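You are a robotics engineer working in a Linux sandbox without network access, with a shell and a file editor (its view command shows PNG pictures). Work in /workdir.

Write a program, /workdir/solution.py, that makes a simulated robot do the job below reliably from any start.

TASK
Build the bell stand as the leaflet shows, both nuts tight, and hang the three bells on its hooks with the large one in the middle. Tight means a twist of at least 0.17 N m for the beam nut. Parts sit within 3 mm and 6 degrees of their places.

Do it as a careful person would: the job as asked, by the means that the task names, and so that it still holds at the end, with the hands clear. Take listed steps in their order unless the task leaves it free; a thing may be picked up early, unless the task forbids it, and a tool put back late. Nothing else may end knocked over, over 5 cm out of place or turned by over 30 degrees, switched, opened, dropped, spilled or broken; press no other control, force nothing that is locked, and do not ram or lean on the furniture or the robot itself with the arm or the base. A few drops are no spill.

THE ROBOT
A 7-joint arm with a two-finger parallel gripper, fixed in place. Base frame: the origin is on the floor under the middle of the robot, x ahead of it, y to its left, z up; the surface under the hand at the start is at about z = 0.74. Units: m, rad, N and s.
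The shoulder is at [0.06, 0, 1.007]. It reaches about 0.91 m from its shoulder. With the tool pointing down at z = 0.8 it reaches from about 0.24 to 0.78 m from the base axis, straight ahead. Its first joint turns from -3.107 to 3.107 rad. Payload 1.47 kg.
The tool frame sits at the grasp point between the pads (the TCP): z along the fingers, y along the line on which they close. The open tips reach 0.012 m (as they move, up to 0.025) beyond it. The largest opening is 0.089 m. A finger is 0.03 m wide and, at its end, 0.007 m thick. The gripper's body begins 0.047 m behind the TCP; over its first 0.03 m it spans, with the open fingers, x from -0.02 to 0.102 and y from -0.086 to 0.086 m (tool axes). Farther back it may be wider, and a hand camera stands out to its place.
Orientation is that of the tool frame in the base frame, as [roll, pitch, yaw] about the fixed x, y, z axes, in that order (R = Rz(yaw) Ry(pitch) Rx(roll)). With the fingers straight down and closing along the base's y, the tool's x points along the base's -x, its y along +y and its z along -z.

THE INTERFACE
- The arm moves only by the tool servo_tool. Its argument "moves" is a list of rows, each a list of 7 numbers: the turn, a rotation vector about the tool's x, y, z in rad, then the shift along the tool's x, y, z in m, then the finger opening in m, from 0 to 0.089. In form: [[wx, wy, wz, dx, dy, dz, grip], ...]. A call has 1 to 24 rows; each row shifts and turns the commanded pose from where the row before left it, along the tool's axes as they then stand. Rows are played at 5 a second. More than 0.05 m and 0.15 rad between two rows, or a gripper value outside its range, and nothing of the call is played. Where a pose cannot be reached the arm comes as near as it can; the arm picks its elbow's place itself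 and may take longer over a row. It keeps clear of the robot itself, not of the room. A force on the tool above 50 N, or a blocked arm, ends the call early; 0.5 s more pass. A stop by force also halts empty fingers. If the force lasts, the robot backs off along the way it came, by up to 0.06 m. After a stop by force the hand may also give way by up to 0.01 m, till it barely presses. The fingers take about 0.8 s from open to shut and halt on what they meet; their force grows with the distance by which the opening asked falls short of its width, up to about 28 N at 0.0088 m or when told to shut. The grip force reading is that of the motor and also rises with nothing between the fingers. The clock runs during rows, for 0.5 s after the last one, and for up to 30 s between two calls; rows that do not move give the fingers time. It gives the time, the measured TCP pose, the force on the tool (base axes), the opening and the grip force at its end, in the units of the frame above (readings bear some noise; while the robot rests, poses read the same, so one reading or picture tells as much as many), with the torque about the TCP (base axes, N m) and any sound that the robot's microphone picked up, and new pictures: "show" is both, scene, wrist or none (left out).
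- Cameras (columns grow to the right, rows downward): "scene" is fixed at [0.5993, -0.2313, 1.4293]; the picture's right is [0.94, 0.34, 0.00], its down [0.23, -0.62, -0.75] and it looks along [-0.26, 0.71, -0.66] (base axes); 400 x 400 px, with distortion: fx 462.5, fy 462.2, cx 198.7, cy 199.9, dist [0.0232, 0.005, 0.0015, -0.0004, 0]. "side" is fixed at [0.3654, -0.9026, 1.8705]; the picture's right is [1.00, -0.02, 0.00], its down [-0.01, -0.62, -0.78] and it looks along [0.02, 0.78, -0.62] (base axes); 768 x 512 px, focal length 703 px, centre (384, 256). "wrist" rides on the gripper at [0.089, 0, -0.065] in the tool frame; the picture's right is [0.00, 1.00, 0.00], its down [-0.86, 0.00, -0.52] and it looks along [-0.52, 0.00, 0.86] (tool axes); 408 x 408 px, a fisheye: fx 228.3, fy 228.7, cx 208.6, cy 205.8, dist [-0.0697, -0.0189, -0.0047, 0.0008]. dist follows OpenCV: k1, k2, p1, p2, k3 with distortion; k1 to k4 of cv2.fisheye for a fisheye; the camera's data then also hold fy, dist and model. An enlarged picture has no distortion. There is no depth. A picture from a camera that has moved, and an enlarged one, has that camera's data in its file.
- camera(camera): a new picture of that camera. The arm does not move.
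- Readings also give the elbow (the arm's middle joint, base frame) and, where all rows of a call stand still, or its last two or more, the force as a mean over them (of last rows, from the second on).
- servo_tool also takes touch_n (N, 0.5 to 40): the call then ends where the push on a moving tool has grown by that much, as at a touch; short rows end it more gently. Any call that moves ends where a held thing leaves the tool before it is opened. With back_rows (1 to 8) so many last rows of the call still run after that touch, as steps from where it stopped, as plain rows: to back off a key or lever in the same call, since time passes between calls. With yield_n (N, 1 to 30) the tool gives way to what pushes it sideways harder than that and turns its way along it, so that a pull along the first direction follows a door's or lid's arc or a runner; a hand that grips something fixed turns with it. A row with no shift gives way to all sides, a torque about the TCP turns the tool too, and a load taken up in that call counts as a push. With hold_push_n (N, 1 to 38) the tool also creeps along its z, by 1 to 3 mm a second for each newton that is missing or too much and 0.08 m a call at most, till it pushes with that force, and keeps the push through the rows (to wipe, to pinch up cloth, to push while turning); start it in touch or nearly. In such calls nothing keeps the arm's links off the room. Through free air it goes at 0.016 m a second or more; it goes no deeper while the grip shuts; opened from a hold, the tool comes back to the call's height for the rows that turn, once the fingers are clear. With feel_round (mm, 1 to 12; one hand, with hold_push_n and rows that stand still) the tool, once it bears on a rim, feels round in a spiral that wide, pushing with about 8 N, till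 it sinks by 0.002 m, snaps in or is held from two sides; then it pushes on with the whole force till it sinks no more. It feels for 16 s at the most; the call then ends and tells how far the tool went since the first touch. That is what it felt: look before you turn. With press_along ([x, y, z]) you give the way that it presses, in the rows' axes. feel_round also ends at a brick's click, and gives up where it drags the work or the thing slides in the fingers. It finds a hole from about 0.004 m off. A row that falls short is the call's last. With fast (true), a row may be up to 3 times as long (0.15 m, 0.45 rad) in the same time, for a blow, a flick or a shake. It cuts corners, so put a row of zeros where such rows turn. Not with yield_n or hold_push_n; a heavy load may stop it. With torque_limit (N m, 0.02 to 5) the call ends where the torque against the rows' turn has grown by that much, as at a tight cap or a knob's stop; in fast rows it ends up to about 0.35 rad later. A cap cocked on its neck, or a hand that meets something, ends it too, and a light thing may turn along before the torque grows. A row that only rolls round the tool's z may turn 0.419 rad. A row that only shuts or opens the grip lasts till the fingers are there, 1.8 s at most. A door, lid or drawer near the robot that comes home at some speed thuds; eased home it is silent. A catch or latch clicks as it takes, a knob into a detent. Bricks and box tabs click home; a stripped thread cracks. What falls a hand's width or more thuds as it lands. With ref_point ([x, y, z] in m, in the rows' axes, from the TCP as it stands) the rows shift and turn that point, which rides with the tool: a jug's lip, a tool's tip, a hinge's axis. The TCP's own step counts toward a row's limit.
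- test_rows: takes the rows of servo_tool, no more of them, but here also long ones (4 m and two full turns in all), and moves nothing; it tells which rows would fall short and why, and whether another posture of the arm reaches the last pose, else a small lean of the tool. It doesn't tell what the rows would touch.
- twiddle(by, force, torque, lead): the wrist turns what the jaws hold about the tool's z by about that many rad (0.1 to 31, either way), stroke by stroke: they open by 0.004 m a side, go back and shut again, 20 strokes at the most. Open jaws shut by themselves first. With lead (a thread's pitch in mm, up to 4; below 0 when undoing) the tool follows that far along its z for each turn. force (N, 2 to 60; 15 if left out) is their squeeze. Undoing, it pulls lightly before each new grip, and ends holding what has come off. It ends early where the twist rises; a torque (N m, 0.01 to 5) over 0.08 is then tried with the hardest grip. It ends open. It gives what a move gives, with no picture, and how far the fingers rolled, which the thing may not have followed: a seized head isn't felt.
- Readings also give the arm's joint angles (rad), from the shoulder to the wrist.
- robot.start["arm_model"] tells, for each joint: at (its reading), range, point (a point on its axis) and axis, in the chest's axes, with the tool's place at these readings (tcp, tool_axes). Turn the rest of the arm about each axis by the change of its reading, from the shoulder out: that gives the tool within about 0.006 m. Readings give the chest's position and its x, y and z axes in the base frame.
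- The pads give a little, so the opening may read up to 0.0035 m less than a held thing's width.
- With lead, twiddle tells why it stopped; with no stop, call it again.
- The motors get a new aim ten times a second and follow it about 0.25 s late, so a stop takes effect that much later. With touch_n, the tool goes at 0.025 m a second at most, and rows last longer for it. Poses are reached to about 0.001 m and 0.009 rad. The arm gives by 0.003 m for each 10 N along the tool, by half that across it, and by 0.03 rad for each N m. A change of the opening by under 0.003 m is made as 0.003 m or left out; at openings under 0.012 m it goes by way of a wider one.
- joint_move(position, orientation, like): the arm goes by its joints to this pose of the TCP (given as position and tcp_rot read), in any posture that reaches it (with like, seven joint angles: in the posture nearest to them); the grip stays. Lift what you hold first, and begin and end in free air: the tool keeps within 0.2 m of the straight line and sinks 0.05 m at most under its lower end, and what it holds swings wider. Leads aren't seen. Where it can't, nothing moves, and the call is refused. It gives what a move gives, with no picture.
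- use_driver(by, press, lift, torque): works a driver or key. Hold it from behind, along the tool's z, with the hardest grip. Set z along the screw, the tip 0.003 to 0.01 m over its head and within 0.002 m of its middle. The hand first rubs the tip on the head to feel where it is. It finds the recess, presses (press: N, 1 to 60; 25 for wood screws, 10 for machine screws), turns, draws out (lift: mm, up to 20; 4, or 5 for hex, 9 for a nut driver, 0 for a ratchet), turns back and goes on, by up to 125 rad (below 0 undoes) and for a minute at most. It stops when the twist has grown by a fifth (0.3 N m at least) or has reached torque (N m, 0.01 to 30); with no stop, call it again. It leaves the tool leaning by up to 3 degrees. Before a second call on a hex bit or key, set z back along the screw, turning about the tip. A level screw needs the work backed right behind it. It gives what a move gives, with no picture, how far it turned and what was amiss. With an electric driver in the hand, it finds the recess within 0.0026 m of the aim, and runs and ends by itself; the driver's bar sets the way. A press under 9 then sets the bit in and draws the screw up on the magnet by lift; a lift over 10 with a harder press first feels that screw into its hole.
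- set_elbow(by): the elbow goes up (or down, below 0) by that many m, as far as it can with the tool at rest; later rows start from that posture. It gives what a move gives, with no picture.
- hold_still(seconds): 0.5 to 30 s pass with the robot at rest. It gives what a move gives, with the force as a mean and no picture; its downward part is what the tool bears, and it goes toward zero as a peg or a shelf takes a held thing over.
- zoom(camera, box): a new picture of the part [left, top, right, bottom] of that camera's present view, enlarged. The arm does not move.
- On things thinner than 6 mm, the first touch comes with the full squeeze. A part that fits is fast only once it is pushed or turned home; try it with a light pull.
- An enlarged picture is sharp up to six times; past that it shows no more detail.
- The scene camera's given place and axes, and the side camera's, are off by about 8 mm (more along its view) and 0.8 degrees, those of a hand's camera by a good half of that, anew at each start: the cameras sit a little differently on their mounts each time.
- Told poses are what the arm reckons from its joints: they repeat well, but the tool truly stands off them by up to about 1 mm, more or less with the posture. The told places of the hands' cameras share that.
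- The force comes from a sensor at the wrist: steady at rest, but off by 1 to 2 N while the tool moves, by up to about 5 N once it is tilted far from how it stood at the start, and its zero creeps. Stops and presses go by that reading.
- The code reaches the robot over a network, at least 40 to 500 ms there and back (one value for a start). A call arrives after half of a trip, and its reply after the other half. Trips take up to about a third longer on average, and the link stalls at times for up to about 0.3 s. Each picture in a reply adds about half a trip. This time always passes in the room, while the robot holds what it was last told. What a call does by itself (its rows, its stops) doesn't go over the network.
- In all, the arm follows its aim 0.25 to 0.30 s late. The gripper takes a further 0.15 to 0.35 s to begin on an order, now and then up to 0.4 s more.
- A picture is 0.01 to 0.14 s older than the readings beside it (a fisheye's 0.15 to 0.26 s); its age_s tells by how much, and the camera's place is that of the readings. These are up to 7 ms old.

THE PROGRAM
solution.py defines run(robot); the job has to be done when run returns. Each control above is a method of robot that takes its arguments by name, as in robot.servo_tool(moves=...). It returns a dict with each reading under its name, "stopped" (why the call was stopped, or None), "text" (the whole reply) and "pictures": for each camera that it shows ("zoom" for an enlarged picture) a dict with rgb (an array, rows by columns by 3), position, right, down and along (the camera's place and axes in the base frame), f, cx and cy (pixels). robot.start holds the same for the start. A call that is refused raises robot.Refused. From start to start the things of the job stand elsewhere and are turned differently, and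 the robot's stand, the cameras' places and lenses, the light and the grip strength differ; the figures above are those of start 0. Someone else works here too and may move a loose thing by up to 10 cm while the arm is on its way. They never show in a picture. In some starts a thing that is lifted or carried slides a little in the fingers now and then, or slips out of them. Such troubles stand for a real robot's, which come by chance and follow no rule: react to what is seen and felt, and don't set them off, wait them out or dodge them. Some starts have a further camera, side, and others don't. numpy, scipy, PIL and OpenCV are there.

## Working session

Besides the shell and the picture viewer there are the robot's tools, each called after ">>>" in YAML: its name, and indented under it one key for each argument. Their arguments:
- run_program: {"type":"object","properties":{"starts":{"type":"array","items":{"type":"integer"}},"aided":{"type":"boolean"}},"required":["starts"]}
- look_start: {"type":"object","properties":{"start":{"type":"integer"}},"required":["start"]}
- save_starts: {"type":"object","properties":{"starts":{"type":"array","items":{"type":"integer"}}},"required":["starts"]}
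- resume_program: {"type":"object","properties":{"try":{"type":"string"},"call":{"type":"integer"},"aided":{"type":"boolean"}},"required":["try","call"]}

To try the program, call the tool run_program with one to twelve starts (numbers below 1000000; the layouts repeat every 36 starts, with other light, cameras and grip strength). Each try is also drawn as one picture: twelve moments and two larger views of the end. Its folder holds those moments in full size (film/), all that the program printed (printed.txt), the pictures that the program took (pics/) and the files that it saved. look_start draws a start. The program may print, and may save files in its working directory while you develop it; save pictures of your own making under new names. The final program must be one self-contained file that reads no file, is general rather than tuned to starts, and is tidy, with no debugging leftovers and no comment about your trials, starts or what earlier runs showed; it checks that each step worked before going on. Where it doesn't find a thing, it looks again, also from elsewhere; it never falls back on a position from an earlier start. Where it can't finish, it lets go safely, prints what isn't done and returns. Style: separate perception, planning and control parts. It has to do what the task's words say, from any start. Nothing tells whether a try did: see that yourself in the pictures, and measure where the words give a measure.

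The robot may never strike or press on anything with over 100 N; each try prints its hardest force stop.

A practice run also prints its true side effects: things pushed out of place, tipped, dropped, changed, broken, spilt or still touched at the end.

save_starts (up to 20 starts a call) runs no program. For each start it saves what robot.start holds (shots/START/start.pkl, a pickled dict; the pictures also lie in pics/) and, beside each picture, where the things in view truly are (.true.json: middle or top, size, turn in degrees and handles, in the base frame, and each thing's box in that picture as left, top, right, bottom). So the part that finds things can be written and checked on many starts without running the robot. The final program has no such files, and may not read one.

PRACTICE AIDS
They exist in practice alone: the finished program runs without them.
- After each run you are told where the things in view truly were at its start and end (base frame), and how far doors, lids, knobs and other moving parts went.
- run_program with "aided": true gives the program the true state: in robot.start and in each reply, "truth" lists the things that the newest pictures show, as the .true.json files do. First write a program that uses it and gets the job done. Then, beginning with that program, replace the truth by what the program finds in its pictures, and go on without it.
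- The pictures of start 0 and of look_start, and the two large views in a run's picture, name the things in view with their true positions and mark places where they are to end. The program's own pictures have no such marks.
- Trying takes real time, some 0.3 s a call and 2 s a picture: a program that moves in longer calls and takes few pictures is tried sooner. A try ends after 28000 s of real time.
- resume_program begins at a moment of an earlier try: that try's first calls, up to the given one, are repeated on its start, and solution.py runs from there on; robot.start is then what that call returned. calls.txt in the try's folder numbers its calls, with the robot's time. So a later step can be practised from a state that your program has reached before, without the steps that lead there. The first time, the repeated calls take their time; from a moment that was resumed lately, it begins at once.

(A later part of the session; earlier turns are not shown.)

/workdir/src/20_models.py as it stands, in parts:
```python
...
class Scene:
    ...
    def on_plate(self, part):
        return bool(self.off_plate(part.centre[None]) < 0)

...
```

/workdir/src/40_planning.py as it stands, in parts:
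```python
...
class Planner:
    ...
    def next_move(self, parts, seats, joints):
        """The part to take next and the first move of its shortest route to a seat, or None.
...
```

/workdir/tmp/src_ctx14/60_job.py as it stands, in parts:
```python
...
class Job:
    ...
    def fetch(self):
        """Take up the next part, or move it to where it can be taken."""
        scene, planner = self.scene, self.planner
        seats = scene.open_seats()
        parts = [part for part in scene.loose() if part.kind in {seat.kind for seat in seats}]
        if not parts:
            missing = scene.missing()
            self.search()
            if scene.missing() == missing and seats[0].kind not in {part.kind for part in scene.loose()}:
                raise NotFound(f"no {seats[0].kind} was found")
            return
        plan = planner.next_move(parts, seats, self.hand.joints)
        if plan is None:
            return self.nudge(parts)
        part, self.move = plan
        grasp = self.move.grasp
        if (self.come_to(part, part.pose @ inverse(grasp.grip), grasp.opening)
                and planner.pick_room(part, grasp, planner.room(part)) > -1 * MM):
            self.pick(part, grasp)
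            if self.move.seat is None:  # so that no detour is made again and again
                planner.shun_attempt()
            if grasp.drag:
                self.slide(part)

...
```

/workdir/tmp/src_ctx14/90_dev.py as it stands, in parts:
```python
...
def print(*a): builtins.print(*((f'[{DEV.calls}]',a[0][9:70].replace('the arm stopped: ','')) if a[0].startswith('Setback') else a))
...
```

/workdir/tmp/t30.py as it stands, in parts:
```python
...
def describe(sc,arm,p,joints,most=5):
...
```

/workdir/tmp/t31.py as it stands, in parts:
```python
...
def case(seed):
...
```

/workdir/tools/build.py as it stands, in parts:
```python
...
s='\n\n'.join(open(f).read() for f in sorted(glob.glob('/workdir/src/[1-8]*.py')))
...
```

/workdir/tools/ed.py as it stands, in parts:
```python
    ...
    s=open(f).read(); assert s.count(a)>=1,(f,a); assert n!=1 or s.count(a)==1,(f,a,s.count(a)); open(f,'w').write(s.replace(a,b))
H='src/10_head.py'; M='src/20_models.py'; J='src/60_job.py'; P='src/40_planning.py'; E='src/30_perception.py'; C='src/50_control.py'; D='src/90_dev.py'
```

```bash
cd /workdir && sed -n 380,680p src/40_planning.py; cat src/50_control.py
```

```text
                    there, looks_ahead = Part(part.kind, self.at_rest(move.goal)), looks_ahead - 1
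                    later = self.route(there, self.grasps(there), seats, count - 1, room, True)
                    if later is None and looks_ahead > 0:
                        continue
                    if later is None:
                        break
                    cost += later.cost
                moves.append(move._replace(cost=cost))
                break
        return min(moves, key=lambda move: move.cost, default=None)

    def at_rest(self, pose):
        """Where a part settles that is let go on the table."""
        if pose[2, 2] < np.cos(40 * DEG):
            return pose
        return frame(tipped(pose, 0)[:3, :3], [*pose[:2, 3], self.scene.table])

    def ranked(self, grasp, goals, seats, costs):
        """Moves to those goals that are in reach, the cheapest first."""
        costs = grasp.cost + np.array(costs) + self.solve(np.array(goals) @ inverse(grasp.grip))[1]
        return [Move(grasp, goals[k], seats[k], costs[k]) for k in np.argsort(costs) if costs[k] < np.inf]

    def seat_moves(self, part, grasp, seats, room):
        """Moves to the seats, in each way that the part fits them."""
        coaxial = (grasp.grip[2, 2] < -np.cos(4 * DEG) and np.linalg.norm(grasp.grip[:2, 3]) < 3 * MM
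                   and grasp.width > 23 * MM)
        from_above, by_crest = grasp.grip[2, 2] < -np.cos(52 * DEG), abs(grasp.grip[1, 1]) > 0.9
        suits = {"nut": coaxial, "pillar": from_above, "beam": by_crest}.get(part.kind, True)
        if grasp.drag or not suits or not seats:
            return []
        turns = np.arange(0, 360, 15 if part.kind in ("pillar", "nut") else 180) * DEG
        options = [(self.scene.seat_pose(seat) @ spin(turn * Z), seat) for seat in seats for turn in turns]
        goals, seats = zip(*options)
        costs = [self.hook_cost(goal, room) if part.kind == "beam" else 0.0 for goal in goals]
        return self.ranked(grasp, goals, seats, costs)

    def hook_cost(self, beam, room):
        """How hard it will be to get at the hooks of a beam that is put on this way round."""
        stops = [hand_pose(apply(beam, ring + x * X), azimuth(beam[:3, 1]) + way, lean)
                 for x in (-HOOK_SPACING, HOOK_SPACING) for way, lean in ((0, 0.2), (np.pi, -0.2))
                 for ring in RING_PATH[[0, -1]]]
        strains = self.arm.solve(stops)[1]
        cramped = [room.fixtures(apply(stop, hand_points(0.04))) < 0.02 for stop in stops]
        worst = (strains + 3 * np.array(cramped)).reshape(2, 2, 2).max(2).min(1).max()
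        return 2 * min(worst, 10) + 0.5 * (beam[:3, 1] @ self.scene.leaflet[:3, 0] < 0)

    def rest_for(self, part, grasp, stand_up, anyhow):
        """The pose over the origin in which a grasp can set a part down, or None.

        If that has to be done anyhow, it may stay askew or be let go a little above the table.
        """
        start, as_it_is = part.pose, [part.tip]
        if part.tip > 170 * DEG and part is not self.scene.held:  # on its head, it has to be laid down
            tool = start @ inverse(grasp.grip)
            start, as_it_is = spin(-np.sign(tool[2, 0]) * 20 * DEG * tool[:3, 1]) @ start, []
        if grasp.drag:
            tips = as_it_is if part.upright or not stand_up else []
        elif stand_up or part.upright:
            tips = np.arange(0, SAFE_TIP[part.kind] + 1, 12) * DEG
        else:
            tips = [part.shape.tips[1]] + as_it_is * anyhow
        for tip in tips:
            rest = Part(part.kind, tipped(start, tip))
            pose = shift([*-rest.centre[:2], self.scene.table - rest.bottom]) @ rest.pose
            lack = -min(table_room((pose @ inverse(grasp.grip))[None], opening, self.scene.table)[0]
                        for opening in (round(grasp.width, 3), grasp.opening))
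            if lack < 0.03 * anyhow:
                return shift(max(lack + 0.1 * MM, 0) * Z) @ pose
        return None

    def table_moves(self, part, grasp, rest, room):
        """Moves that set a part down on the bare table: for each turn, to a few spots."""
        steps = np.arange(-14, 15) * 0.025
        spots = part.centre * (1, 1, 0) + np.array(list(itertools.product(steps, steps, [0])))
        spots = spots[room.free_round(spots) > 0.02]
        reach = np.linalg.norm((spots - self.arm.shoulder)[:, :2], axis=1)
        spot_costs = (np.linalg.norm((spots - part.centre)[:, :2], axis=1) * (8 if grasp.drag else 3)
                      + 15 * np.maximum(np.abs(reach - 0.53) - 0.11, 0))
        rested = Part(part.kind, rest)
        askew = min(abs(rested.tip - tip) for tip in part.shape.tips[:2])
        rest_cost = (askew > 2 * DEG) * (1 + 2 * askew) + 100 * (rested.bottom - self.scene.table)
        goals, costs = [], []
        for turn in (np.arange(-60, 61, 15) if grasp.drag else np.arange(-180, 180, 30)) * DEG:
            turned = spin(turn * Z) @ rest
            free = room.free_round(spots[:, None] + apply(turned, part.shape.points[::12])).min(1)
            total = np.where(free > 0.014, spot_costs + 2.5 * np.maximum(1 - free / 0.07, 0), np.inf)
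            for _ in range(4):
                if total.min(initial=np.inf) < np.inf:
                    best = total.argmin()
                    goals.append(shift(spots[best]) @ turned)
                    costs.append(total[best] + rest_cost + 0.15 * abs(turn))
                    total += 1.5 * (np.linalg.norm(spots - spots[best], axis=1) < 0.1)
                    total[best] = np.inf
        return self.ranked(grasp, goals, [None] * len(goals), costs) if goals else []

    def pick_room(self, part, grasp, room):
        """The least room while the hand comes in to a grasp and lifts the part."""
        if box_gap(apply(grasp.grip, part.shape.points), hand_boxes(grasp.opening)) < 1 * MM:
            return -1.0
        tool = part.pose @ inverse(grasp.grip)
        return room.through([tool @ BACK_OFF, tool] + ([] if grasp.drag else [LIFT @ tool]), grasp.opening)

    def way_to_goal(self, part, move):
        """The tool's poses on the last stretch of a move."""
        tool = move.goal @ inverse(move.grasp.grip)
        if move.grasp.drag:
            start = shift(1 * MM * Z) @ part.pose @ inverse(move.grasp.grip)
            return [start, shift((start[2, 3] - tool[2, 3]) * Z) @ tool, tool]
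        if move.seat:
            return [shift(offset) @ tool for offset in self.scene.way_in(move.seat)]
        return [LIFT @ tool, tool]

    def place_room(self, part, move, room):
        """The least room while the part goes to its goal and the hand leaves it."""
        grasp, stops = move.grasp, self.way_to_goal(part, move)
        load = apply(grasp.grip, part.shape.points[::3])
        width, least = round(grasp.width, 3), np.inf
        if grasp.drag and self.scene.on_plate(part):  # its underside may rub on the plate
            load = load[part.points[::3, 2] > self.scene.table + BLOCK_TOP]
        if grasp.drag:  # the part may touch something where it starts
            share = min(0.03 / (np.linalg.norm(stops[1][:3, 3] - stops[0][:3, 3]) + 1e-6), 1)
            start, stops[0] = stops[0], blend(*stops[:2], share)
            least = room.through([start, stops[0]], width)
        least = min(least, room.through(stops, width, load, move.seat is not None))
        if least >= 0:
            least = min(least, room.through([stops[-1], stops[-1] @ BACK_OFF], grasp.opening))
        return least

    def shoves(self, part, room):
        """(spot, way) for the pushes that bring a part into the open or nearer, the best first."""
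        def ease(points):
            reach = np.linalg.norm((points - self.arm.shoulder)[:, :2], axis=1).min()
            return min(room.free_round(points).mean(), 0.08) - max(reach - 0.7, 0)

        points, options = part.points[::3] + 5 * MM * Z, []
        least = min(room.for_load(points), 0) - 1 * MM
        for way in map(heading, azimuth(part.pose[:3, 2]) + np.arange(0, 360, 30) * DEG):
            for spot, shares in leverage(part, way):
                for distance in np.arange(1, 10) * 10 * MM:
                    moved = points + shares * distance * way
                    if room.for_load(moved) < least:
                        break
                    if (gain := ease(moved) - ease(points)) > 2 * MM:
                        options.append((gain - 0.1 * distance, spot, distance * way))
        return [option[1:] for option in sorted(options, key=lambda option: -option[0])]

    def nudge(self, part):
        """How the shut fingers can bring a part further into the open, or None."""
        room, with_part = self.room(part), self.room()
        for spot, way in self.shoves(part, room):
            nudges = [*pushes(part, spot, way), *rolls(part, way)]
            ends = [shift(share * nudge.way) @ nudge.tool for share in (0, 1) for nudge in nudges]
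            postures, strains = self.solve(ends) if nudges else ([], np.zeros(0))
            costs = strains.reshape(2, -1).sum(0)
            for k in np.argsort(costs)[:np.isfinite(costs).sum()]:
                start, end = stops = np.array(ends[k::len(nudges)])
                if room.along(stops, postures[k::len(nudges)], 0.0) < 0:
                    continue
                for rise in (np.ptp(part.points[:, 2]), 0):
                    above = shift(rise * Z) @ start
                    if (room.through([above @ BACK_OFF, above, start, end], 0.0) > 0
                            and with_part.through([above @ BACK_OFF, above, start], 0.0) > -1.5 * MM):
                        return nudges[k]._replace(rise=rise)
        return None

    def grasp_in_seat(self, part, joints):
        """The tool's pose round the ring of a hanging bell, or in line with a nut on its rod."""
        room = self.room(part)
        grasps = [grasp for grasp in self.grasps(part, joints)
                  if part.kind in BELLS or grasp.grip[2, 2] < -np.cos(2 * DEG)]
        for least, grasp in itertools.product((0, -2 * MM), grasps):
            if self.pick_room(part, grasp, room) > least:
                return part.pose @ inverse(grasp.grip)
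        raise Trouble(f"the {part.seat.name} is out of reach")

    def viewpoints(self, point, distance, joints):
        """Poses high over the table from which the camera looks at a point, the nearest first."""
        scene, room = self.scene, self.room()
        sight = spin(-22 * DEG * Y)[:3, 2]
        tools = np.array([hand_pose(point, bearing * DEG, lean * DEG) @ shift(-distance * sight - CAMERA)
                          for bearing in range(0, 360, 30) for lean in (-12, 5, 22, 40)])
        sights = tools[:, :3, :3] @ sight
        too_low = np.clip(0.15 - table_room(tools, OPEN, scene.table), 0, None)
        tools[:, :3, 3] += sights * (too_low / sights[:, 2])[:, None]
        postures, strains = self.arm.solve(tools)
        costs = strains + np.abs(postures - joints).max(1)
        return [tools[k] for k in np.argsort(costs) if costs[k] < np.inf
                and all(room.along(tools[[k]], postures[[k]], opening) >= TRAVEL_ROOM
                        for opening in (OPEN, OPEN / 2, 0.0))
                and not room.leaflet.hides(apply(tools[k], CAMERA), point[None])[0]]

    def load(self):
        scene = self.scene
        return apply(scene.grip, scene.held.shape.points[::3]) if scene.held else None

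    def low_way(self, start, goal, opening):
        """Tool poses that carry the load low over the table and well inside its edge, or None.

        The hand has made its turn before the last third of the way, where it may have to rise.
        """
        scene, room, load = self.scene, self.room(), self.load()
        (first, last), strains = self.arm.solve([start, goal])
        if not np.isfinite(strains).all():
            return None
        shares = np.linspace(0, 1, 40)
        tools = self.arm.forward(first + np.outer(np.minimum(1.5 * shares, 1), last - first))[0]
        centre = apply(scene.grip, scene.held.shape.centre)
        tools[:, :3, 3] = -tools[:, :3, :3] @ centre
        cloud = np.array([apply(tool, np.vstack([load, hand_points(opening)])) for tool in tools])
        foot = cloud[:, :len(load), 2].min(1)
        wrists = tools[:, :3, 3] - 0.22 * tools[:, :3, 2] - self.arm.shoulder
        relief = cv2.dilate(1.07 * room.heights, cv2.getStructuringElement(cv2.MORPH_ELLIPSE, (7, 7)))
        a, b = apply(start, centre), apply(goal, centre)

        def course(vias):
            route = np.column_stack([np.interp(3 * shares, range(4), [a[k], *vias[:, k], b[k]])
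                                     for k in range(3)])
            needs = (relief[map_cells(cloud + route[:, None])] - cloud[..., 2]).max(1)
            route[:, 2] = scene.table + 12 * MM + maximum_filter1d(needs, 3)
            return np.vstack([a, route, b])

        def risk(vias):
            route = course(vias)
            steps, route = np.linalg.norm(np.diff(route, axis=0), axis=1) + 1 * MM, route[1:-1]
            fall = route[:, 2] + foot - scene.table
            edge = np.clip(1 - room.inland[map_cells(route)] / 0.1, 0, None)
            cramped = np.clip(1 - room.free_round(route) / 0.05, 0, None)
            beyond = np.clip(np.abs(np.linalg.norm(route + wrists, axis=1) - 0.49) - 0.19, 0, None)
            return (steps[1:] + steps[:-1]) @ (1 + fall / 0.02 * (1 + 2 * edge + cramped) + 200 * beyond)

        random, vias, options = np.random.default_rng(0), np.linspace(a, b, 4)[1:3], []
        for spread in (0.0, 0.12, 0.06, 0.03):
            tries = vias + spread * random.normal(size=(100 if spread else 1, 2, 3))
            vias = min([vias, *tries], key=risk)
            options.insert(0, vias)
        for vias in options:
            stops = [start]
            for point, tool in zip(course(vias)[1:-1], tools):
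                if not near(stops[-1], shift(point) @ tool, 12 * MM, 0.07):
                    stops.append(shift(point) @ tool)
            stops.append(goal)
            if min(room.through(stops[:2], opening), room.through(stops[1:], opening, load)) > -1 * MM:
                return stops[1:]
        return None

    def escapes(self, joints):
        """Chains of postures that lead from one up and away from the table."""
        tool = self.arm.forward(joints[None])[0][0]
        inward, raised = unit((self.arm.shoulder - tool[:3, 3]) * (1, 1, 0)), []
        for rise in (0.06, 0.12, 0.18):
            postures, strains = self.arm.solve([shift(rise * (Z + slope * inward)) @ tool
                                                for slope in (0, 0.4, 0.8, -0.4)])
            raised += list(postures[strains < np.inf][:1])
        home = self.arm.home_near(joints)
        chains = [[]] + [[posture] for posture in raised] + [[(joints + home) / 2], [home]]
        return chains + [[posture, home] for posture in raised[-1:]]

    def wriggle(self, joints, is_clear):
        """A chain of postures out of a tight place, by the highest of some random steps that is clear."""
        random, arm, chain = self.random, self.arm, [joints]
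        while len(chain) < 8 and not is_clear([chain[-1], arm.home_near(joints)]):
            steps = random.normal(size=(60, 7)) * random.uniform(0.03, 0.25, (60, 1)) * (arm.HIGH > 1)
            tries = np.clip(chain[-1] + steps, arm.LOW, arm.HIGH)
            tries = tries[np.argsort(-table_room(arm.forward(tries)[0], OPEN, self.scene.table))]
            chain.append(next((posture for posture in tries if is_clear([chain[-1], posture])), chain[-1]))
        return chain + [arm.home_near(joints)]

    def path(self, joints, tool, opening):
        """The postures through which joint moves take the tool clear to a pose."""
        postures, strains = self.arm.solve([tool])
        if strains[0] == np.inf:
            raise NoWay("a pose is out of reach")
        room, load, goal = self.room(), self.load(), postures[0]

        def room_at(postures, least=-1.0):
            tools = self.arm.forward(postures)[0]
            sinks = tools[:, 2, 3].min() < tools[[0, -1], 2, 3].min() - 0.03
            return -1.0 if sinks else room.along(tools, postures, opening, load, least=least)

        @functools.lru_cache(None)
        def room_between(a, b):
            count = int(np.abs(np.subtract(a, b)) @ (30, 35, 15, 25, 12, 12, 6)) + 2
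            return room_at(np.linspace(a, b, count), min(most, 0))

        def is_clear(stops, need=3 * MM):
            return all(room_between(tuple(a), tuple(b)) >= min(need, most) for a, b in zip(stops, stops[1:]))

        most = min(room_at(joints[None]), room_at(goal[None])) - 2 * MM
        options = sorted(([joints, *out, *back[::-1], goal]
                          for out, back in itertools.product(self.escapes(joints), self.escapes(goal))),
                         key=lambda stops: np.abs(np.diff(stops, axis=0)).sum() + len(stops))
        for need, stops in itertools.product([TRAVEL_ROOM, 8 * MM, 3 * MM], options):
            if is_clear(stops, need):
                return in_steps(stops)
        stops = self.wriggle(joints, is_clear) + self.wriggle(goal, is_clear)[::-1]
        if not is_clear(stops):
            raise NoWay("no clear path was found")
        return in_steps(stops)
# ======================================================================================
# Control
# ======================================================================================

class Hand:
    """Moves the tool and the fingers, and keeps their latest readings."""

    def __init__(self, robot, arm):
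        self.robot, self.arm, self.reading = robot, arm, robot.start
        self.order, self.opening = self.told_pose, OPEN  # what the arm and the fingers were last told
        self.settled = True

    @property
    def told_pose(self):
        return frame(Rotation.from_euler("xyz", self.reading["tcp_rot"]).as_matrix(),
                     self.reading["position"])

    @property
    def pose(self):
        return self.arm.amend(self.told_pose, self.joints)

    @property
    def aim(self):
        """The pose at which the arm is trying to hold the tool."""
        return self.arm.amend(self.order, self.joints)

    @property
    def joints(self):
        return np.array(self.reading["joint angles"])

    @property
    def width(self):
        return self.reading["gripper_width"]

    @property
    def empty(self):
        return self.opening > 0 or self.width < 1.5 * MM

    def call(self, control, **arguments):
        """Run one of the robot's controls. Returns whether it went to its end."""
        try:
            self.reading = getattr(self.robot, control)(**arguments)
        except self.robot.Refused as refusal:
            raise NoWay(f"{control} was refused: {refusal}") from None
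        self.settled = control == "hold_still"
        if self.reading["stopped"] or "hold_push_n" in arguments or control == "twiddle":
            self.order = self.told_pose
        return not self.reading["stopped"]

    def settle(self):
        if not self.settled:
            self.call("hold_still", seconds=0.5)

    def line(self, stops, pace=0.02, **guard):
        """Go straight from stop to stop, by pace a row. Returns whether nothing ended that early."""
        stops = [self.arm.amend(stop, self.joints, -1) for stop in stops]
        poses = list(straight_way([self.order, *stops], pace, min(6 * pace, 0.14)))
        steps = [inverse(a) @ b for a, b in zip(poses, poses[1:])]
        rows = [[*Rotation.from_matrix(step[:3, :3]).as_rotvec().tolist(), *step[:3, 3].tolist(),
                 self.opening] for step in steps]
        for first in range(0, len(rows), 24):
            self.order = poses[min(first + 24, len(rows))]
            if not self.call("servo_tool", moves=rows[first:first + 24], **guard):
                return False
        return True

    def go(self, stops, pace=0.02):
        """Go straight from stop to stop through free air."""
        if not self.line(stops, pace):
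            raise Trouble(f"the arm stopped: {self.reading['stopped']}")

    def feel(self, stops, force=4.0):
        """Go slowly through some stops. Returns whether that was done with no touch."""
        return self.line(stops, 5 * MM, touch_n=force)

    def feel_round(self, reach):
        """Press what is held down lightly, and circle till its hole has found the rod."""
        self.call("servo_tool", moves=[[0, 0, 0, 0, 0, 0, self.opening]] * 3, hold_push_n=8.0,
                  feel_round=reach / MM, press_along=(-self.pose[2, :3]).tolist())

    def trim(self, tool, points):
        """Take out what the arm misses a pose by sideways, as it shows at some points of the tool."""
        for _ in range(2):
            self.settle()
            misses = apply(tool, points) - apply(self.pose, points)
            if np.linalg.norm(misses[:, :2], axis=1).max() < 0.6 * MM:
                break
            self.go([blend(self.aim, tool @ inverse(self.pose) @ self.aim, 0.7)])

    def swing(self, tool, joints):
        """Go by the joints to a pose, in the given posture."""
        tool = self.arm.amend(tool, joints, -1)
        orientation = Rotation.from_matrix(tool[:3, :3]).as_euler("xyz")
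        if not self.call("joint_move", position=tool[:3, 3].tolist(),
                         orientation=orientation.tolist(), like=joints.tolist()):
            raise Trouble(f"the arm stopped: {self.reading['stopped']}")
        self.order = tool

    def fingers(self, opening):
        if opening != self.opening:
            self.opening = float(opening)
            self.call("servo_tool", moves=[[0, 0, 0, 0, 0, 0, self.opening]] * 3)

    def screw(self, angle, torque, pitch=0.0):
        """Turn what is between the fingers, stroke by stroke, up to an angle or a torque.

        With a pitch the hand follows the thread; without one it grips as hard as it can.
        Returns whether the torque was reached.
        """
        manner = {"lead": pitch / MM} if pitch else {"force": 60.0}
        while angle > 0.2:
            free = self.call("twiddle", by=float(min(angle, 30)), torque=torque, **manner)
            self.opening = self.width
            if not free and ("twist" in self.reading["stopped"] or "too hard" in self.reading["stopped"]):
                return True
            if not free:
                raise Trouble(f"the turning stopped: {self.reading['stopped']}")
            angle -= max(self.reading["fingers rolled"], 1.0)
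        return False
```

```bash
cd /workdir && cat tmp/t31.py && cat tmp/t30.py && sed -n 370,474p src/20_models.py
```

```text
import sys; sys.argv,ARG=sys.argv[:1],sys.argv[1:]
__name__='x'; exec(open('/workdir/tmp/t30.py').read())
RUNS=['040_start127','040_start125','040_start126','040_start128','040_start129','040_start130','040_start131','040_start132','036_start108','036_start109','036_start110','036_start112']
def case(seed):
    rng=np.random.default_rng(seed); sc,arm,joints=final_scene(RUNS[seed%len(RUNS)])
    bells=[p for p in sc.parts if p.kind in BELLS]; p=bells[rng.integers(3)]; p.seat=None
    for o in bells:
        if o is not p and rng.random()<.5: sc.parts.remove(o)
    base=sc.first('base'); tree=cKDTree(np.vstack([o.points for o in sc.stand()])); sign=np.sign(base.pose[:3,1]@sc.first('beam').pose[:3,1])
    while True:
        tip,roll=[(0,0),(106,90),(106,90),(105,45)][rng.integers(4)]; az=rng.uniform(0,360); x,y=rng.uniform(-.07,.07),sign*rng.uniform(-.03,.015)
        p.pose=spin(az*DEG*Z)@spin(tip*DEG*Y)@spin(roll*DEG*Z); p.pose=shift((apply(base.pose,[x,y,0])-p.centre)*(1,1,0)+(sc.table+PLATE_TOP-p.bottom)*Z)@p.pose
        l=apply(inverse(base.pose),p.points); boss=(20*MM-(np.hypot(l[:,0],l[:,1]).clip(4*MM)-4*MM)*6.5/24-l[:,2])[np.hypot(l[:,0],l[:,1])<28*MM].max(initial=0)
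        if boss>4*MM: continue
        p.pose=shift(boss*Z)@p.pose
        if tree.query(p.points[p.points[:,2]>p.bottom+6*MM])[0].min()>2*MM and np.abs(l[l[:,2]<26*MM][:,0]).max()<80*MM: break
    return sc,arm,joints,p,f"{seed} {p.kind} tip {tip} az {np.degrees(wrap(az*DEG-azimuth(p.centre))):.0f} xy {x*1e3:.0f},{y*1e3:.0f} hung {sum(o.kind in BELLS for o in sc.stand())} r {np.hypot(*p.centre[:2]):.2f}"
if ARG:
  for seed in range(int(ARG[0]),int(ARG[1]),int(ARG[2])):
    sc,arm,joints,p,name=case(seed); pl=Planner(sc,arm); t=time.time(); m=pl.next_move([p],sc.open_seats(),joints)
    if m: mv=m[1]; tool=p.pose@inverse(mv.grasp.grip); r=f"GRASP drag={mv.grasp.drag} w {mv.grasp.width*1e3:.0f} lean {np.degrees(np.arccos(-tool[2,2])):.0f} cost {mv.cost:.1f}"
    print(name,'->',r if m else 'none',f'{time.time()-t:.0f}s',flush=True)
exec(open('/workdir/tools/load.py').read())
def final_scene(run):
    d=f'/workdir/runs/{run}/dbg/'; start=pickle.load(open(d+'start.pkl','rb'))
    s=pickle.load(open(sorted(glob.glob(d+'state_*.pkl'))[-1],'rb')); sc,cam=restore(s,start); return sc,cam.arm,s['joints']
def describe(sc,arm,p,joints,most=5):
    out=[]
    for k in range(most):
        pl=Planner(sc,arm)
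        while True:
            t=time.time(); m=pl.next_move([p],sc.open_seats(),joints); pin='PINCH ' if pl.standard is IN_A_PINCH else ''
            if m:
                mv=m[1]; tool=p.pose@inverse(mv.grasp.grip)
                return out+[f"{pin}GRASP drag={mv.grasp.drag} w {mv.grasp.width*1e3:.0f} lean {np.degrees(np.arccos(-tool[2,2])):.0f} az {np.degrees(azimuth(tool[:3,2])):.0f} to {((mv.goal-p.pose)[:2,3]*1e3).round()} {time.time()-t:.0f}s"]
            n=pl.nudge(p)
            if n:
                out.append(f'{pin}{"roll" if n.pressing else "push"} {(n.way[:2]*1e3).round()} lean {np.degrees(np.arccos(-n.tool[2,2])):.0f} {time.time()-t:.0f}s')
                p.pose=shift(n.way/2 if n.pressing else n.way*.9)@p.pose; break
            if not pl.ask_less(): return out+[f'NONE {time.time()-t:.0f}s']
    return out
if __name__=='__main__':
  for hung in eval(sys.argv[1]):
    sc,arm,joints=final_scene('040_start127')
    big=sc.first('large bell'); big.seat=None
    big.pose=spin(-20*DEG*Z)@spin(106*DEG*Y)@spin(90*DEG*Z); big.pose=shift(np.array([.523,.121,0])-big.centre*(1,1,0)+(sc.table+PLATE_TOP-big.bottom)*Z)@big.pose
    small=sorted([p for p in sc.parts if p.kind=='small bell'],key=lambda p:p.centre[1])
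    for k in (0,1):
        if k not in hung: sc.parts.remove(small[k])
    print(hung,big.centre,describe(sc,arm,big,joints),flush=True)
        return [part for part in self.parts if part.seat or part.kind == "base"]

    def loose(self):
        return [part for part in self.parts if part not in self.stand() and part is not self.held]

    def besides(self, part):
        return [other for other in self.parts if other not in part.members]

    def missing(self):
        return [kind for kind in KIT if sum(part.kind == kind for part in self.parts) < KIT[kind]]

    def lose(self, part):
        """Strike a part off the list of those whose places are known."""
        self.parts.remove(part)
        self.last_seen[part.kind] = part.centre

    def open_seats(self):
        """The empty seats of the first step that is not done."""
        steps = ([seat for seat in step if not self.in_seat(seat)] for step in STEPS)
        return next((seats for seats in steps if seats), [])

    def slack_nuts(self):
        return [part for part in self.stand() if part.kind == "nut" and not part.tight]

    def twist(self, bell):
        """How far a hanging bell's ring is turned out of line with the beam."""
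        return wrap(2 * (azimuth(bell.pose[:3, 0]) - azimuth(self.first("beam").pose[:3, 0]))) / 2

    def askew_bells(self):
        return [part for part in self.stand()
                if part.kind in BELLS and abs(self.twist(part)) > 2.5 * DEG and part.corrections < 3]

    def undone(self):
        return ([f"tightening the {nut.seat.name}" for nut in self.slack_nuts()]
                + [f"the {seat.name}" for seat in itertools.chain(*STEPS) if not self.in_seat(seat)])

    def whole_stand(self):
        """The base and all that is built on it, as one part."""
        base, members = self.first("base"), self.stand()
        placed = [(inverse(base.pose) @ part.pose, part.shape) for part in members]
        pieces = [apply(pose, piece * MM) / MM for pose, shape in placed for piece in shape.pieces]
        points = np.vstack([apply(pose, shape.points) for pose, shape in placed])
        shape = Shape(pieces, [(0, 0, 360, 3)], skirt=base.shape.skirt, faint=SEAT_HEIGHT["beam"],
                      points=points)
        return Part("base", base.pose, shape, members)

    def move_base(self, pose):
        """Set the base's pose; what is built on it goes along."""
        change = pose @ inverse(self.first("base").pose)
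        for part in self.stand():
            part.pose = change @ part.pose

    def mark_ground(self):
        corners = [(x, y * LEAFLET_WIDTH / 2, 0) for x in (0, LEAFLET_DEPTH) for y in (-1, 1)]
        points = np.vstack([apply(self.leaflet, corners)] + [part.points for part in self.parts])
        self.ground = Solid(np.vstack([points * (1, 1, 0), points * (1, 1, 0) + 2 * Z]))

    def off_plate(self, points):
        """How far points are outside the base plate's rim, seen from above."""
        return (np.abs(apply(inverse(self.first("base").pose), points)[:, :2]) - PLATE_HALVES).max(1)

    def by_plate(self, part):
        return self.off_plate(part.points).min() < 0.01

    def on_plate(self, part):
        return bool(self.off_plate(part.centre[None]) < 0)

    def landing_spots(self, kind, middle, radius):
        """The points round a place on which a thing may have come to rest."""
        steps = np.arange(-radius, radius, 4 * MM)
        spots = np.array([(x, y, self.table) for x in steps for y in steps if np.hypot(x, y) < radius])
        spots += middle * (1, 1, 0)
        spots = spots[leaflet_solid(self.leaflet).distance(spots + 0.01 * Z) > 0]
        if kind != "base":
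            spots[:, 2] += PLATE_TOP * np.clip(0.5 - self.off_plate(spots) / 0.02, 0, 1)
        if kind == "nut" and self.first("beam") in self.stand():
            ledge = [(x, 0, BEAM_HEIGHT) for x in np.arange(-110, 110, 3) * MM if abs(x) > 0.06]
            spots = np.vstack([spots, apply(self.first("beam").pose, ledge)])
        return spots

    def settled(self, part):
        """A part's pose, set level and onto the table or the plate where it is nearly so."""
        level = Part(part.kind, tipped(part.pose, 0) if part.tip < 2.5 * DEG else part.pose, part.shape)
        gap = min((floor - level.bottom for floor in (self.table, self.table + PLATE_TOP)), key=abs)
        return shift(gap * Z) @ level.pose if abs(gap) < 3 * MM else level.pose

    def is_seated(self, pose, seat):
        """Whether a part at a pose is in a seat; a nut may still be high on its thread."""
        misses = apply(pose - self.seat_pose(seat), np.outer([0.5, 1.5], SHAPES[seat.kind].centre * Z))
        if seat.kind == "nut":
            misses[:, 2] -= np.clip(misses[:, 2], 0, THREAD)
        return np.linalg.norm(misses, axis=1).max() < (6 if seat.kind in BELLS else 3.5) * MM

    def seat_pose(self, seat):
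        """A part's pose in a seat, but for any turn about its own z."""
        if seat.kind in BELLS:
            ring = RING_PATH[-1] + seat.x * X
            return self.first("beam").pose @ shift(ring - RING_HEIGHT[seat.kind] * Z)
        return self.first("base").pose @ shift([seat.x, 0, SEAT_HEIGHT[seat.kind]])

    def way_in(self, seat):
        """The offsets from a seat through which its part comes in, from free air on."""
        if seat.kind in BELLS:
            return (RING_PATH - RING_PATH[-1]) @ self.first("beam").pose[:3, :3].T
        return np.outer([ROD_TOP - SEAT_HEIGHT[seat.kind] + 22 * MM, 0], Z)
```

```bash
cd /workdir && ls runs/ | tail -30 && cat runs/052*163*/printed.txt 2>/dev/null | tail -30; ls runs/052* | head -40
```

```text
048_start140
048_start141
048_start142
048_start143
049_start134
050_start144
050_start145
050_start146
050_start147
050_start148
050_start149
050_start150
050_start151
050_start152
050_start153
050_start154
050_start155
051_start155
052_start156
052_start157
052_start158
052_start159
052_start160
052_start161
052_start162
052_start163
052_start164
052_start165
052_start166
052_start167
Setback: the arm stopped: stopped in row 6: the held thing left the tool; the commanded pose is now the measured one.
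Setback: the fingers missed the nut.
Setback: the arm stopped: stopped in row 4: the held thing left the tool; the commanded pose is now the measured one.
Setback: no way was found to move the large bell.
Setback: no way was found to move the large bell.
Setback: no way was found to move the large bell.
Not done: the large bell.
runs/052_start156:
calls.txt
film
film.png
pics
printed.txt
solution.py

runs/052_start157:
calls.txt
film
film.png
pics
printed.txt
solution.py

runs/052_start158:
calls.txt
film
film.png
pics
printed.txt
solution.py

runs/052_start159:
calls.txt
film
film.png
pics
printed.txt
solution.py

runs/052_start160:
calls.txt
film
film.png
pics
printed.txt
solution.py
```

View /workdir/runs/052_start163/film.png

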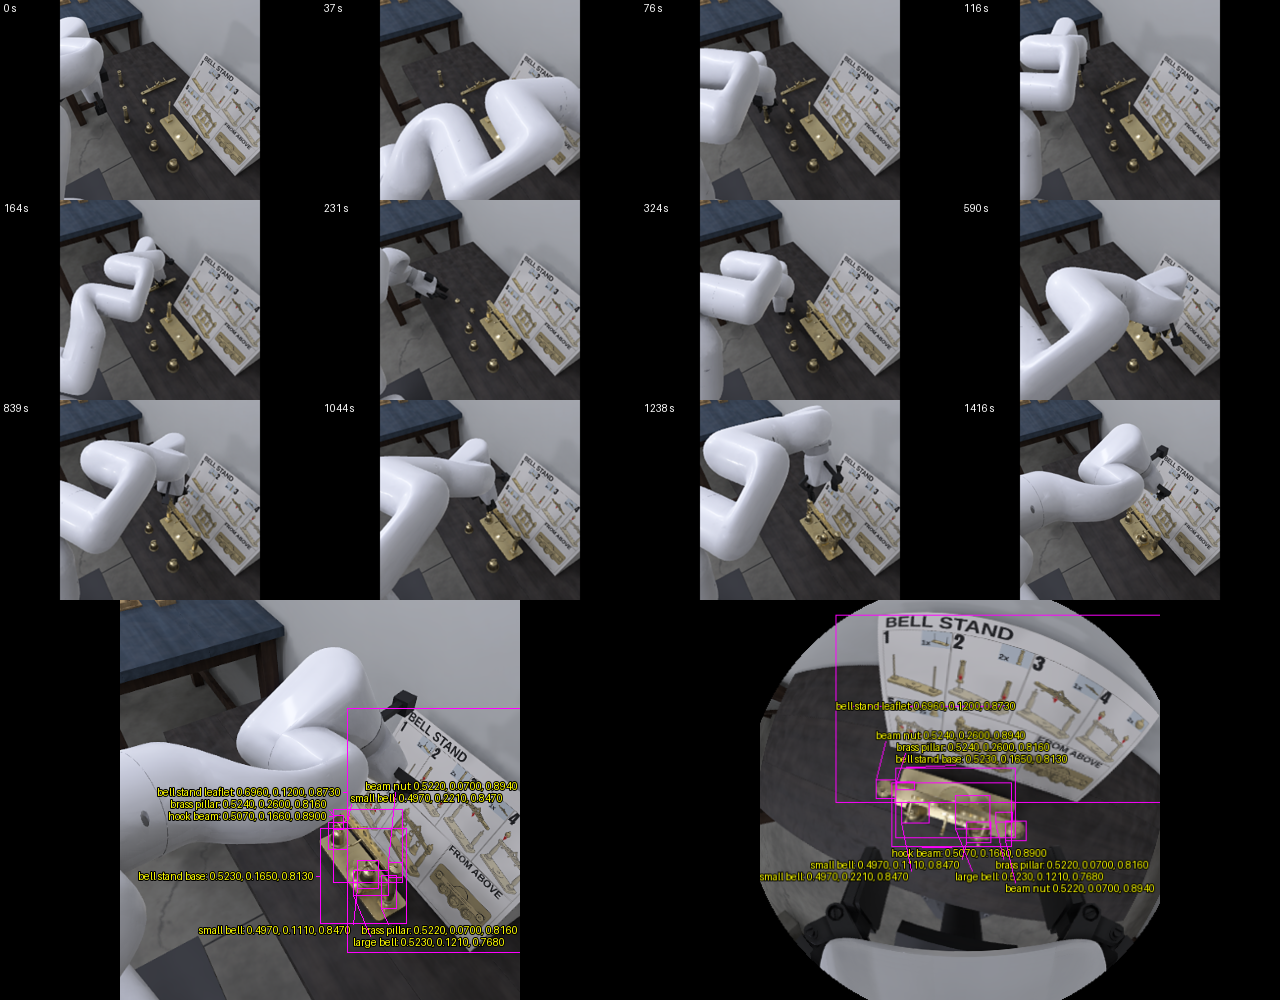

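```bash
cd /workdir && export OPENBLAS_NUM_THREADS=1 && cat tools/load.py | head -30 && cat > tmp/t32.py <<'EOF'
import sys; A=sys.argv[1:]; sys.argv=sys.argv[:1]
exec(open('/workdir/tmp/t31.py').read())
for seed in range(int(A[0]),int(A[1]),int(A[2])):
    sc,arm,joints,p,name=case(seed); t=time.time()
    print(name,'->',describe(sc,arm,p,joints,3),f'{time.time()-t:.0f}s',flush=True)
EOF
(timeout 200 python3 tmp/t32.py 0 36 2 > tmp/t32a.txt 2>&1 &) ; timeout 200 python3 tmp/t32.py 1 36 2 > tmp/t32b.txt 2>&1; sleep 2; cat tmp/t32a.txt tmp/t32b.txt
```

```text
import glob, pickle, sys, os, time, json
for f in sorted(glob.glob('/workdir/src/[1-8]*.py')): exec(compile(open(f).read(),f,'exec'))
np.set_printoptions(suppress=True,linewidth=200,precision=4)
def overlay(view,parts,colour=(0,255,0),im=None):
    if im is None: im=view.image[...,2::-1].clip(0,255).astype(np.uint8).copy()
    for p in parts:
        for u in outline(view,p.shape,p.pose)[1]: im[int(u[1]+.5),int(u[0]+.5)]=colour
    return im
def sheet(ims,cols,path='/workdir/tmp/a.png',size=None):
    if size: ims=[cv2.resize(i,(size,int(size*i.shape[0]/i.shape[1])),interpolation=cv2.INTER_AREA) for i in ims]
    h=max(i.shape[0] for i in ims); w=max(i.shape[1] for i in ims)
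    ims=[np.pad(i,((0,h-i.shape[0]),(0,w-i.shape[1]),(0,0))) for i in ims]; ims+=[ims[0]*0]*(-len(ims)%cols)
    cv2.imwrite(path,np.vstack([np.hstack(ims[i:i+cols]) for i in range(0,len(ims),cols)]))
def restore(s,start):
    sc=Scene(); cam=HandCamera(start,Arm(start))
    sc.parts=[Part(k,p) for k,p,_ in s['parts']]
    for p,x in zip(sc.parts,s['parts']): p.seat=Seat(*x[2]) if x[2] else None
    sc.held=None if s['held'] is None else sc.parts[s['held']]
    sc.grip,sc.table,sc.leaflet,sc.wall=s['grip'],s['table'],s['leaflet'],s['wall']
    if s['ground']: sc.ground=Solid.__new__(Solid); sc.ground.__dict__.update(s['ground'])
    cam.error,cam.tint=s['error'][:6],s['tint']; cam.arm.offsets=s.get('offsets',np.zeros(7))
    return sc,cam
def at(run,call):
    d=f'/workdir/runs/{run}/dbg/'; start=pickle.load(open(d+'start.pkl','rb'))
    f=d+f'{call:04d}.pkl'
    if os.path.exists(f):
        pic,op,s,*rest=pickle.load(open(f,'rb')); sc,cam=restore(s,start); v=View(pic,cam,op,s['joints']); v.truth=rest[0] if rest else None
    else: s=pickle.load(open(d+f'state_{call:04d}.pkl','rb')); sc,cam=restore(s,start); v=None
    return start,s,sc,v
0 small bell tip 106 az -16 xy 44,-11 hung 0 r 0.57 -> ['push [ 39. -18.] lean 55 21s', 'PINCH push [12. -5.] lean 55 11s', 'NONE 10s'] 48s
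2 small bell tip 105 az -28 xy -32,0 hung 1 r 0.59 -> ['GRASP drag=False w 44 lean 55 az 60 to [ 124. -135.] 3s'] 3s
4 large bell tip 106 az -0 xy 52,6 hung 2 r 0.57 -> ['GRASP drag=True w 50 lean 57 az 40 to [-18. -96.] 8s'] 8s
6 large bell tip 106 az 74 xy 25,-24 hung 0 r 0.43 -> ['GRASP drag=False w 58 lean 68 az 165 to [133. -54.] 7s'] 7s
8 small bell tip 106 az 50 xy -34,-22 hung 1 r 0.51 -> ['push [ 36. -23.] lean 55 25s', 'GRASP drag=False w 42 lean 32 az 150 to [ 75. -25.] 2s'] 27s
10 small bell tip 105 az -143 xy -50,-11 hung 1 r 0.58 -> ['push [ 1. 43.] lean 55 10s', 'NONE 21s'] 43s
12 small bell tip 105 az 19 xy 55,-9 hung 1 r 0.58 -> ['push [52. 11.] lean 55 13s', 'PINCH push [  5. -23.] lean 55 17s', 'NONE 13s'] 48s
14 large bell tip 105 az 69 xy 36,23 hung 1 r 0.58 -> ['GRASP drag=True w 54 lean 45 az 10 to [-50. -50.] 6s'] 6s
16 small bell tip 106 az 66 xy 17,29 hung 0 r 0.55 -> ['GRASP drag=False w 36 lean 55 az 30 to [-150.  150.] 3s'] 3s
18 small bell tip 106 az 179 xy 40,-30 hung 1 r 0.44 -> ['GRASP drag=False w 43 lean 55 az 180 to [-67. 137.] 3s'] 3s
1 small bell tip 106 az -74 xy -26,11 hung 1 r 0.61 -> ['push [ 15. -17.] lean 55 38s', 'PINCH GRASP drag=True w 36 lean 53 az 62 to [-176.   18.] 14s'] 81s
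3 small bell tip 0 az -175 xy -57,11 hung 1 r 0.50 -> ['push [27. 46.] lean 55 25s', 'GRASP drag=True w 29 lean 32 az -120 to [  0. 200.] 3s'] 28s
5 large bell tip 106 az -98 xy 48,12 hung 2 r 0.57 -> ['GRASP drag=False w 52 lean 68 az -30 to [-107.   84.] 5s'] 5s
```

```bash
cd /workdir && export OPENBLAS_NUM_THREADS=1 && python3 - <<'EOF'
p='src/60_job.py'; s=open(p).read()
old="""        plan = planner.next_move(parts, seats, self.hand.joints)
        if plan is None:
"""
new="""        urgent = [part for part in parts if scene.on_plate(part)]  # before more is put up over them
        plan = (planner.next_move(urgent, seats, self.hand.joints)
                or planner.next_move(parts, seats, self.hand.joints))
        if plan is None:
"""
assert s.count(old)==1
open(p,'w').write(s.replace(old,new))
EOF
cat tools/build.py; grep -n "BLOCK_TOP\|PLATE_TOP\|RING_RADIUS" src/20_models.py | head; cat tmp/t32b.txt; pkill -f t32.py; timeout 120 python3 tmp/t30.py "[[],[0,1]]"
```

```text
import glob,sys,os
# build.py [dev] [resume=RUN:CALL] [stop=KIND] [exp=FILE]
a=dict((x.split('=')+[1])[:2] for x in sys.argv[1:])
s='\n\n'.join(open(f).read() for f in sorted(glob.glob('/workdir/src/[1-8]*.py')))
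if a:
    r=a.get('resume'); s+=f"\nRESUME={(r.split(':')[0],int(r.split(':')[1])) if r else None}\nSTOP={a.get('stop')!r}\nEXPERIMENT=None\n"+open('/workdir/src/90_dev.py').read()
    if 'exp' in a: s+=open(a['exp']).read()
compile(s,'solution.py','exec'); open('/workdir/solution.py','w').write(s); print(len(s.split('\n')),'lines')
5:ROD_OFFSET, ROD_TOP, PLATE_TOP, BLOCK_TOP = 95 * MM, 146 * MM, 12 * MM, 24 * MM
10:RING_RADIUS, WIRE_RADIUS = 10.9 * MM, 2 * MM
56:    pieces = slab(*PLATE_HALVES / MM, 10, PLATE_TOP / MM - 0.2, PLATE_TOP / MM)
59:        pieces += slab(14, 14, 0.5, PLATE_TOP / MM, BLOCK_TOP / MM, x)
80:    ring = RING_RADIUS * np.column_stack([np.cos(a), 0 * a, np.sin(a)]) + RING_HEIGHT[kind] * Z
137:    "base": Shape(base_pieces(), [(0, 0, 180, 4)], skirt=PLATE_TOP + 0.1 * MM),
347:SEAT_HEIGHT = {"pillar": BLOCK_TOP, "beam": BLOCK_TOP + PILLAR_HEIGHT,
348:               "nut": BLOCK_TOP + PILLAR_HEIGHT + BEAM_HEIGHT}
444:            spots[:, 2] += PLATE_TOP * np.clip(0.5 - self.off_plate(spots) / 0.02, 0, 1)
453:        gap = min((floor - level.bottom for floor in (self.table, self.table + PLATE_TOP)), key=abs)
1 small bell tip 106 az -74 xy -26,11 hung 1 r 0.61 -> ['push [ 15. -17.] lean 55 38s', 'PINCH GRASP drag=True w 36 lean 53 az 62 to [-176.   18.] 14s'] 81s
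3 small bell tip 0 az -175 xy -57,11 hung 1 r 0.50 -> ['push [27. 46.] lean 55 25s', 'GRASP drag=True w 29 lean 32 az -120 to [  0. 200.] 3s'] 28s
5 large bell tip 106 az -98 xy 48,12 hung 2 r 0.57 -> ['GRASP drag=False w 52 lean 68 az -30 to [-107.   84.] 5s'] 5s
[] [0.523  0.121  0.7672] ['GRASP drag=True w 50 lean 45 az -40 to [-100.   75.] 7s']
[0, 1] [0.523  0.121  0.7672] ['GRASP drag=True w 52 lean 57 az -20 to [-82.  94.] 7s']
```

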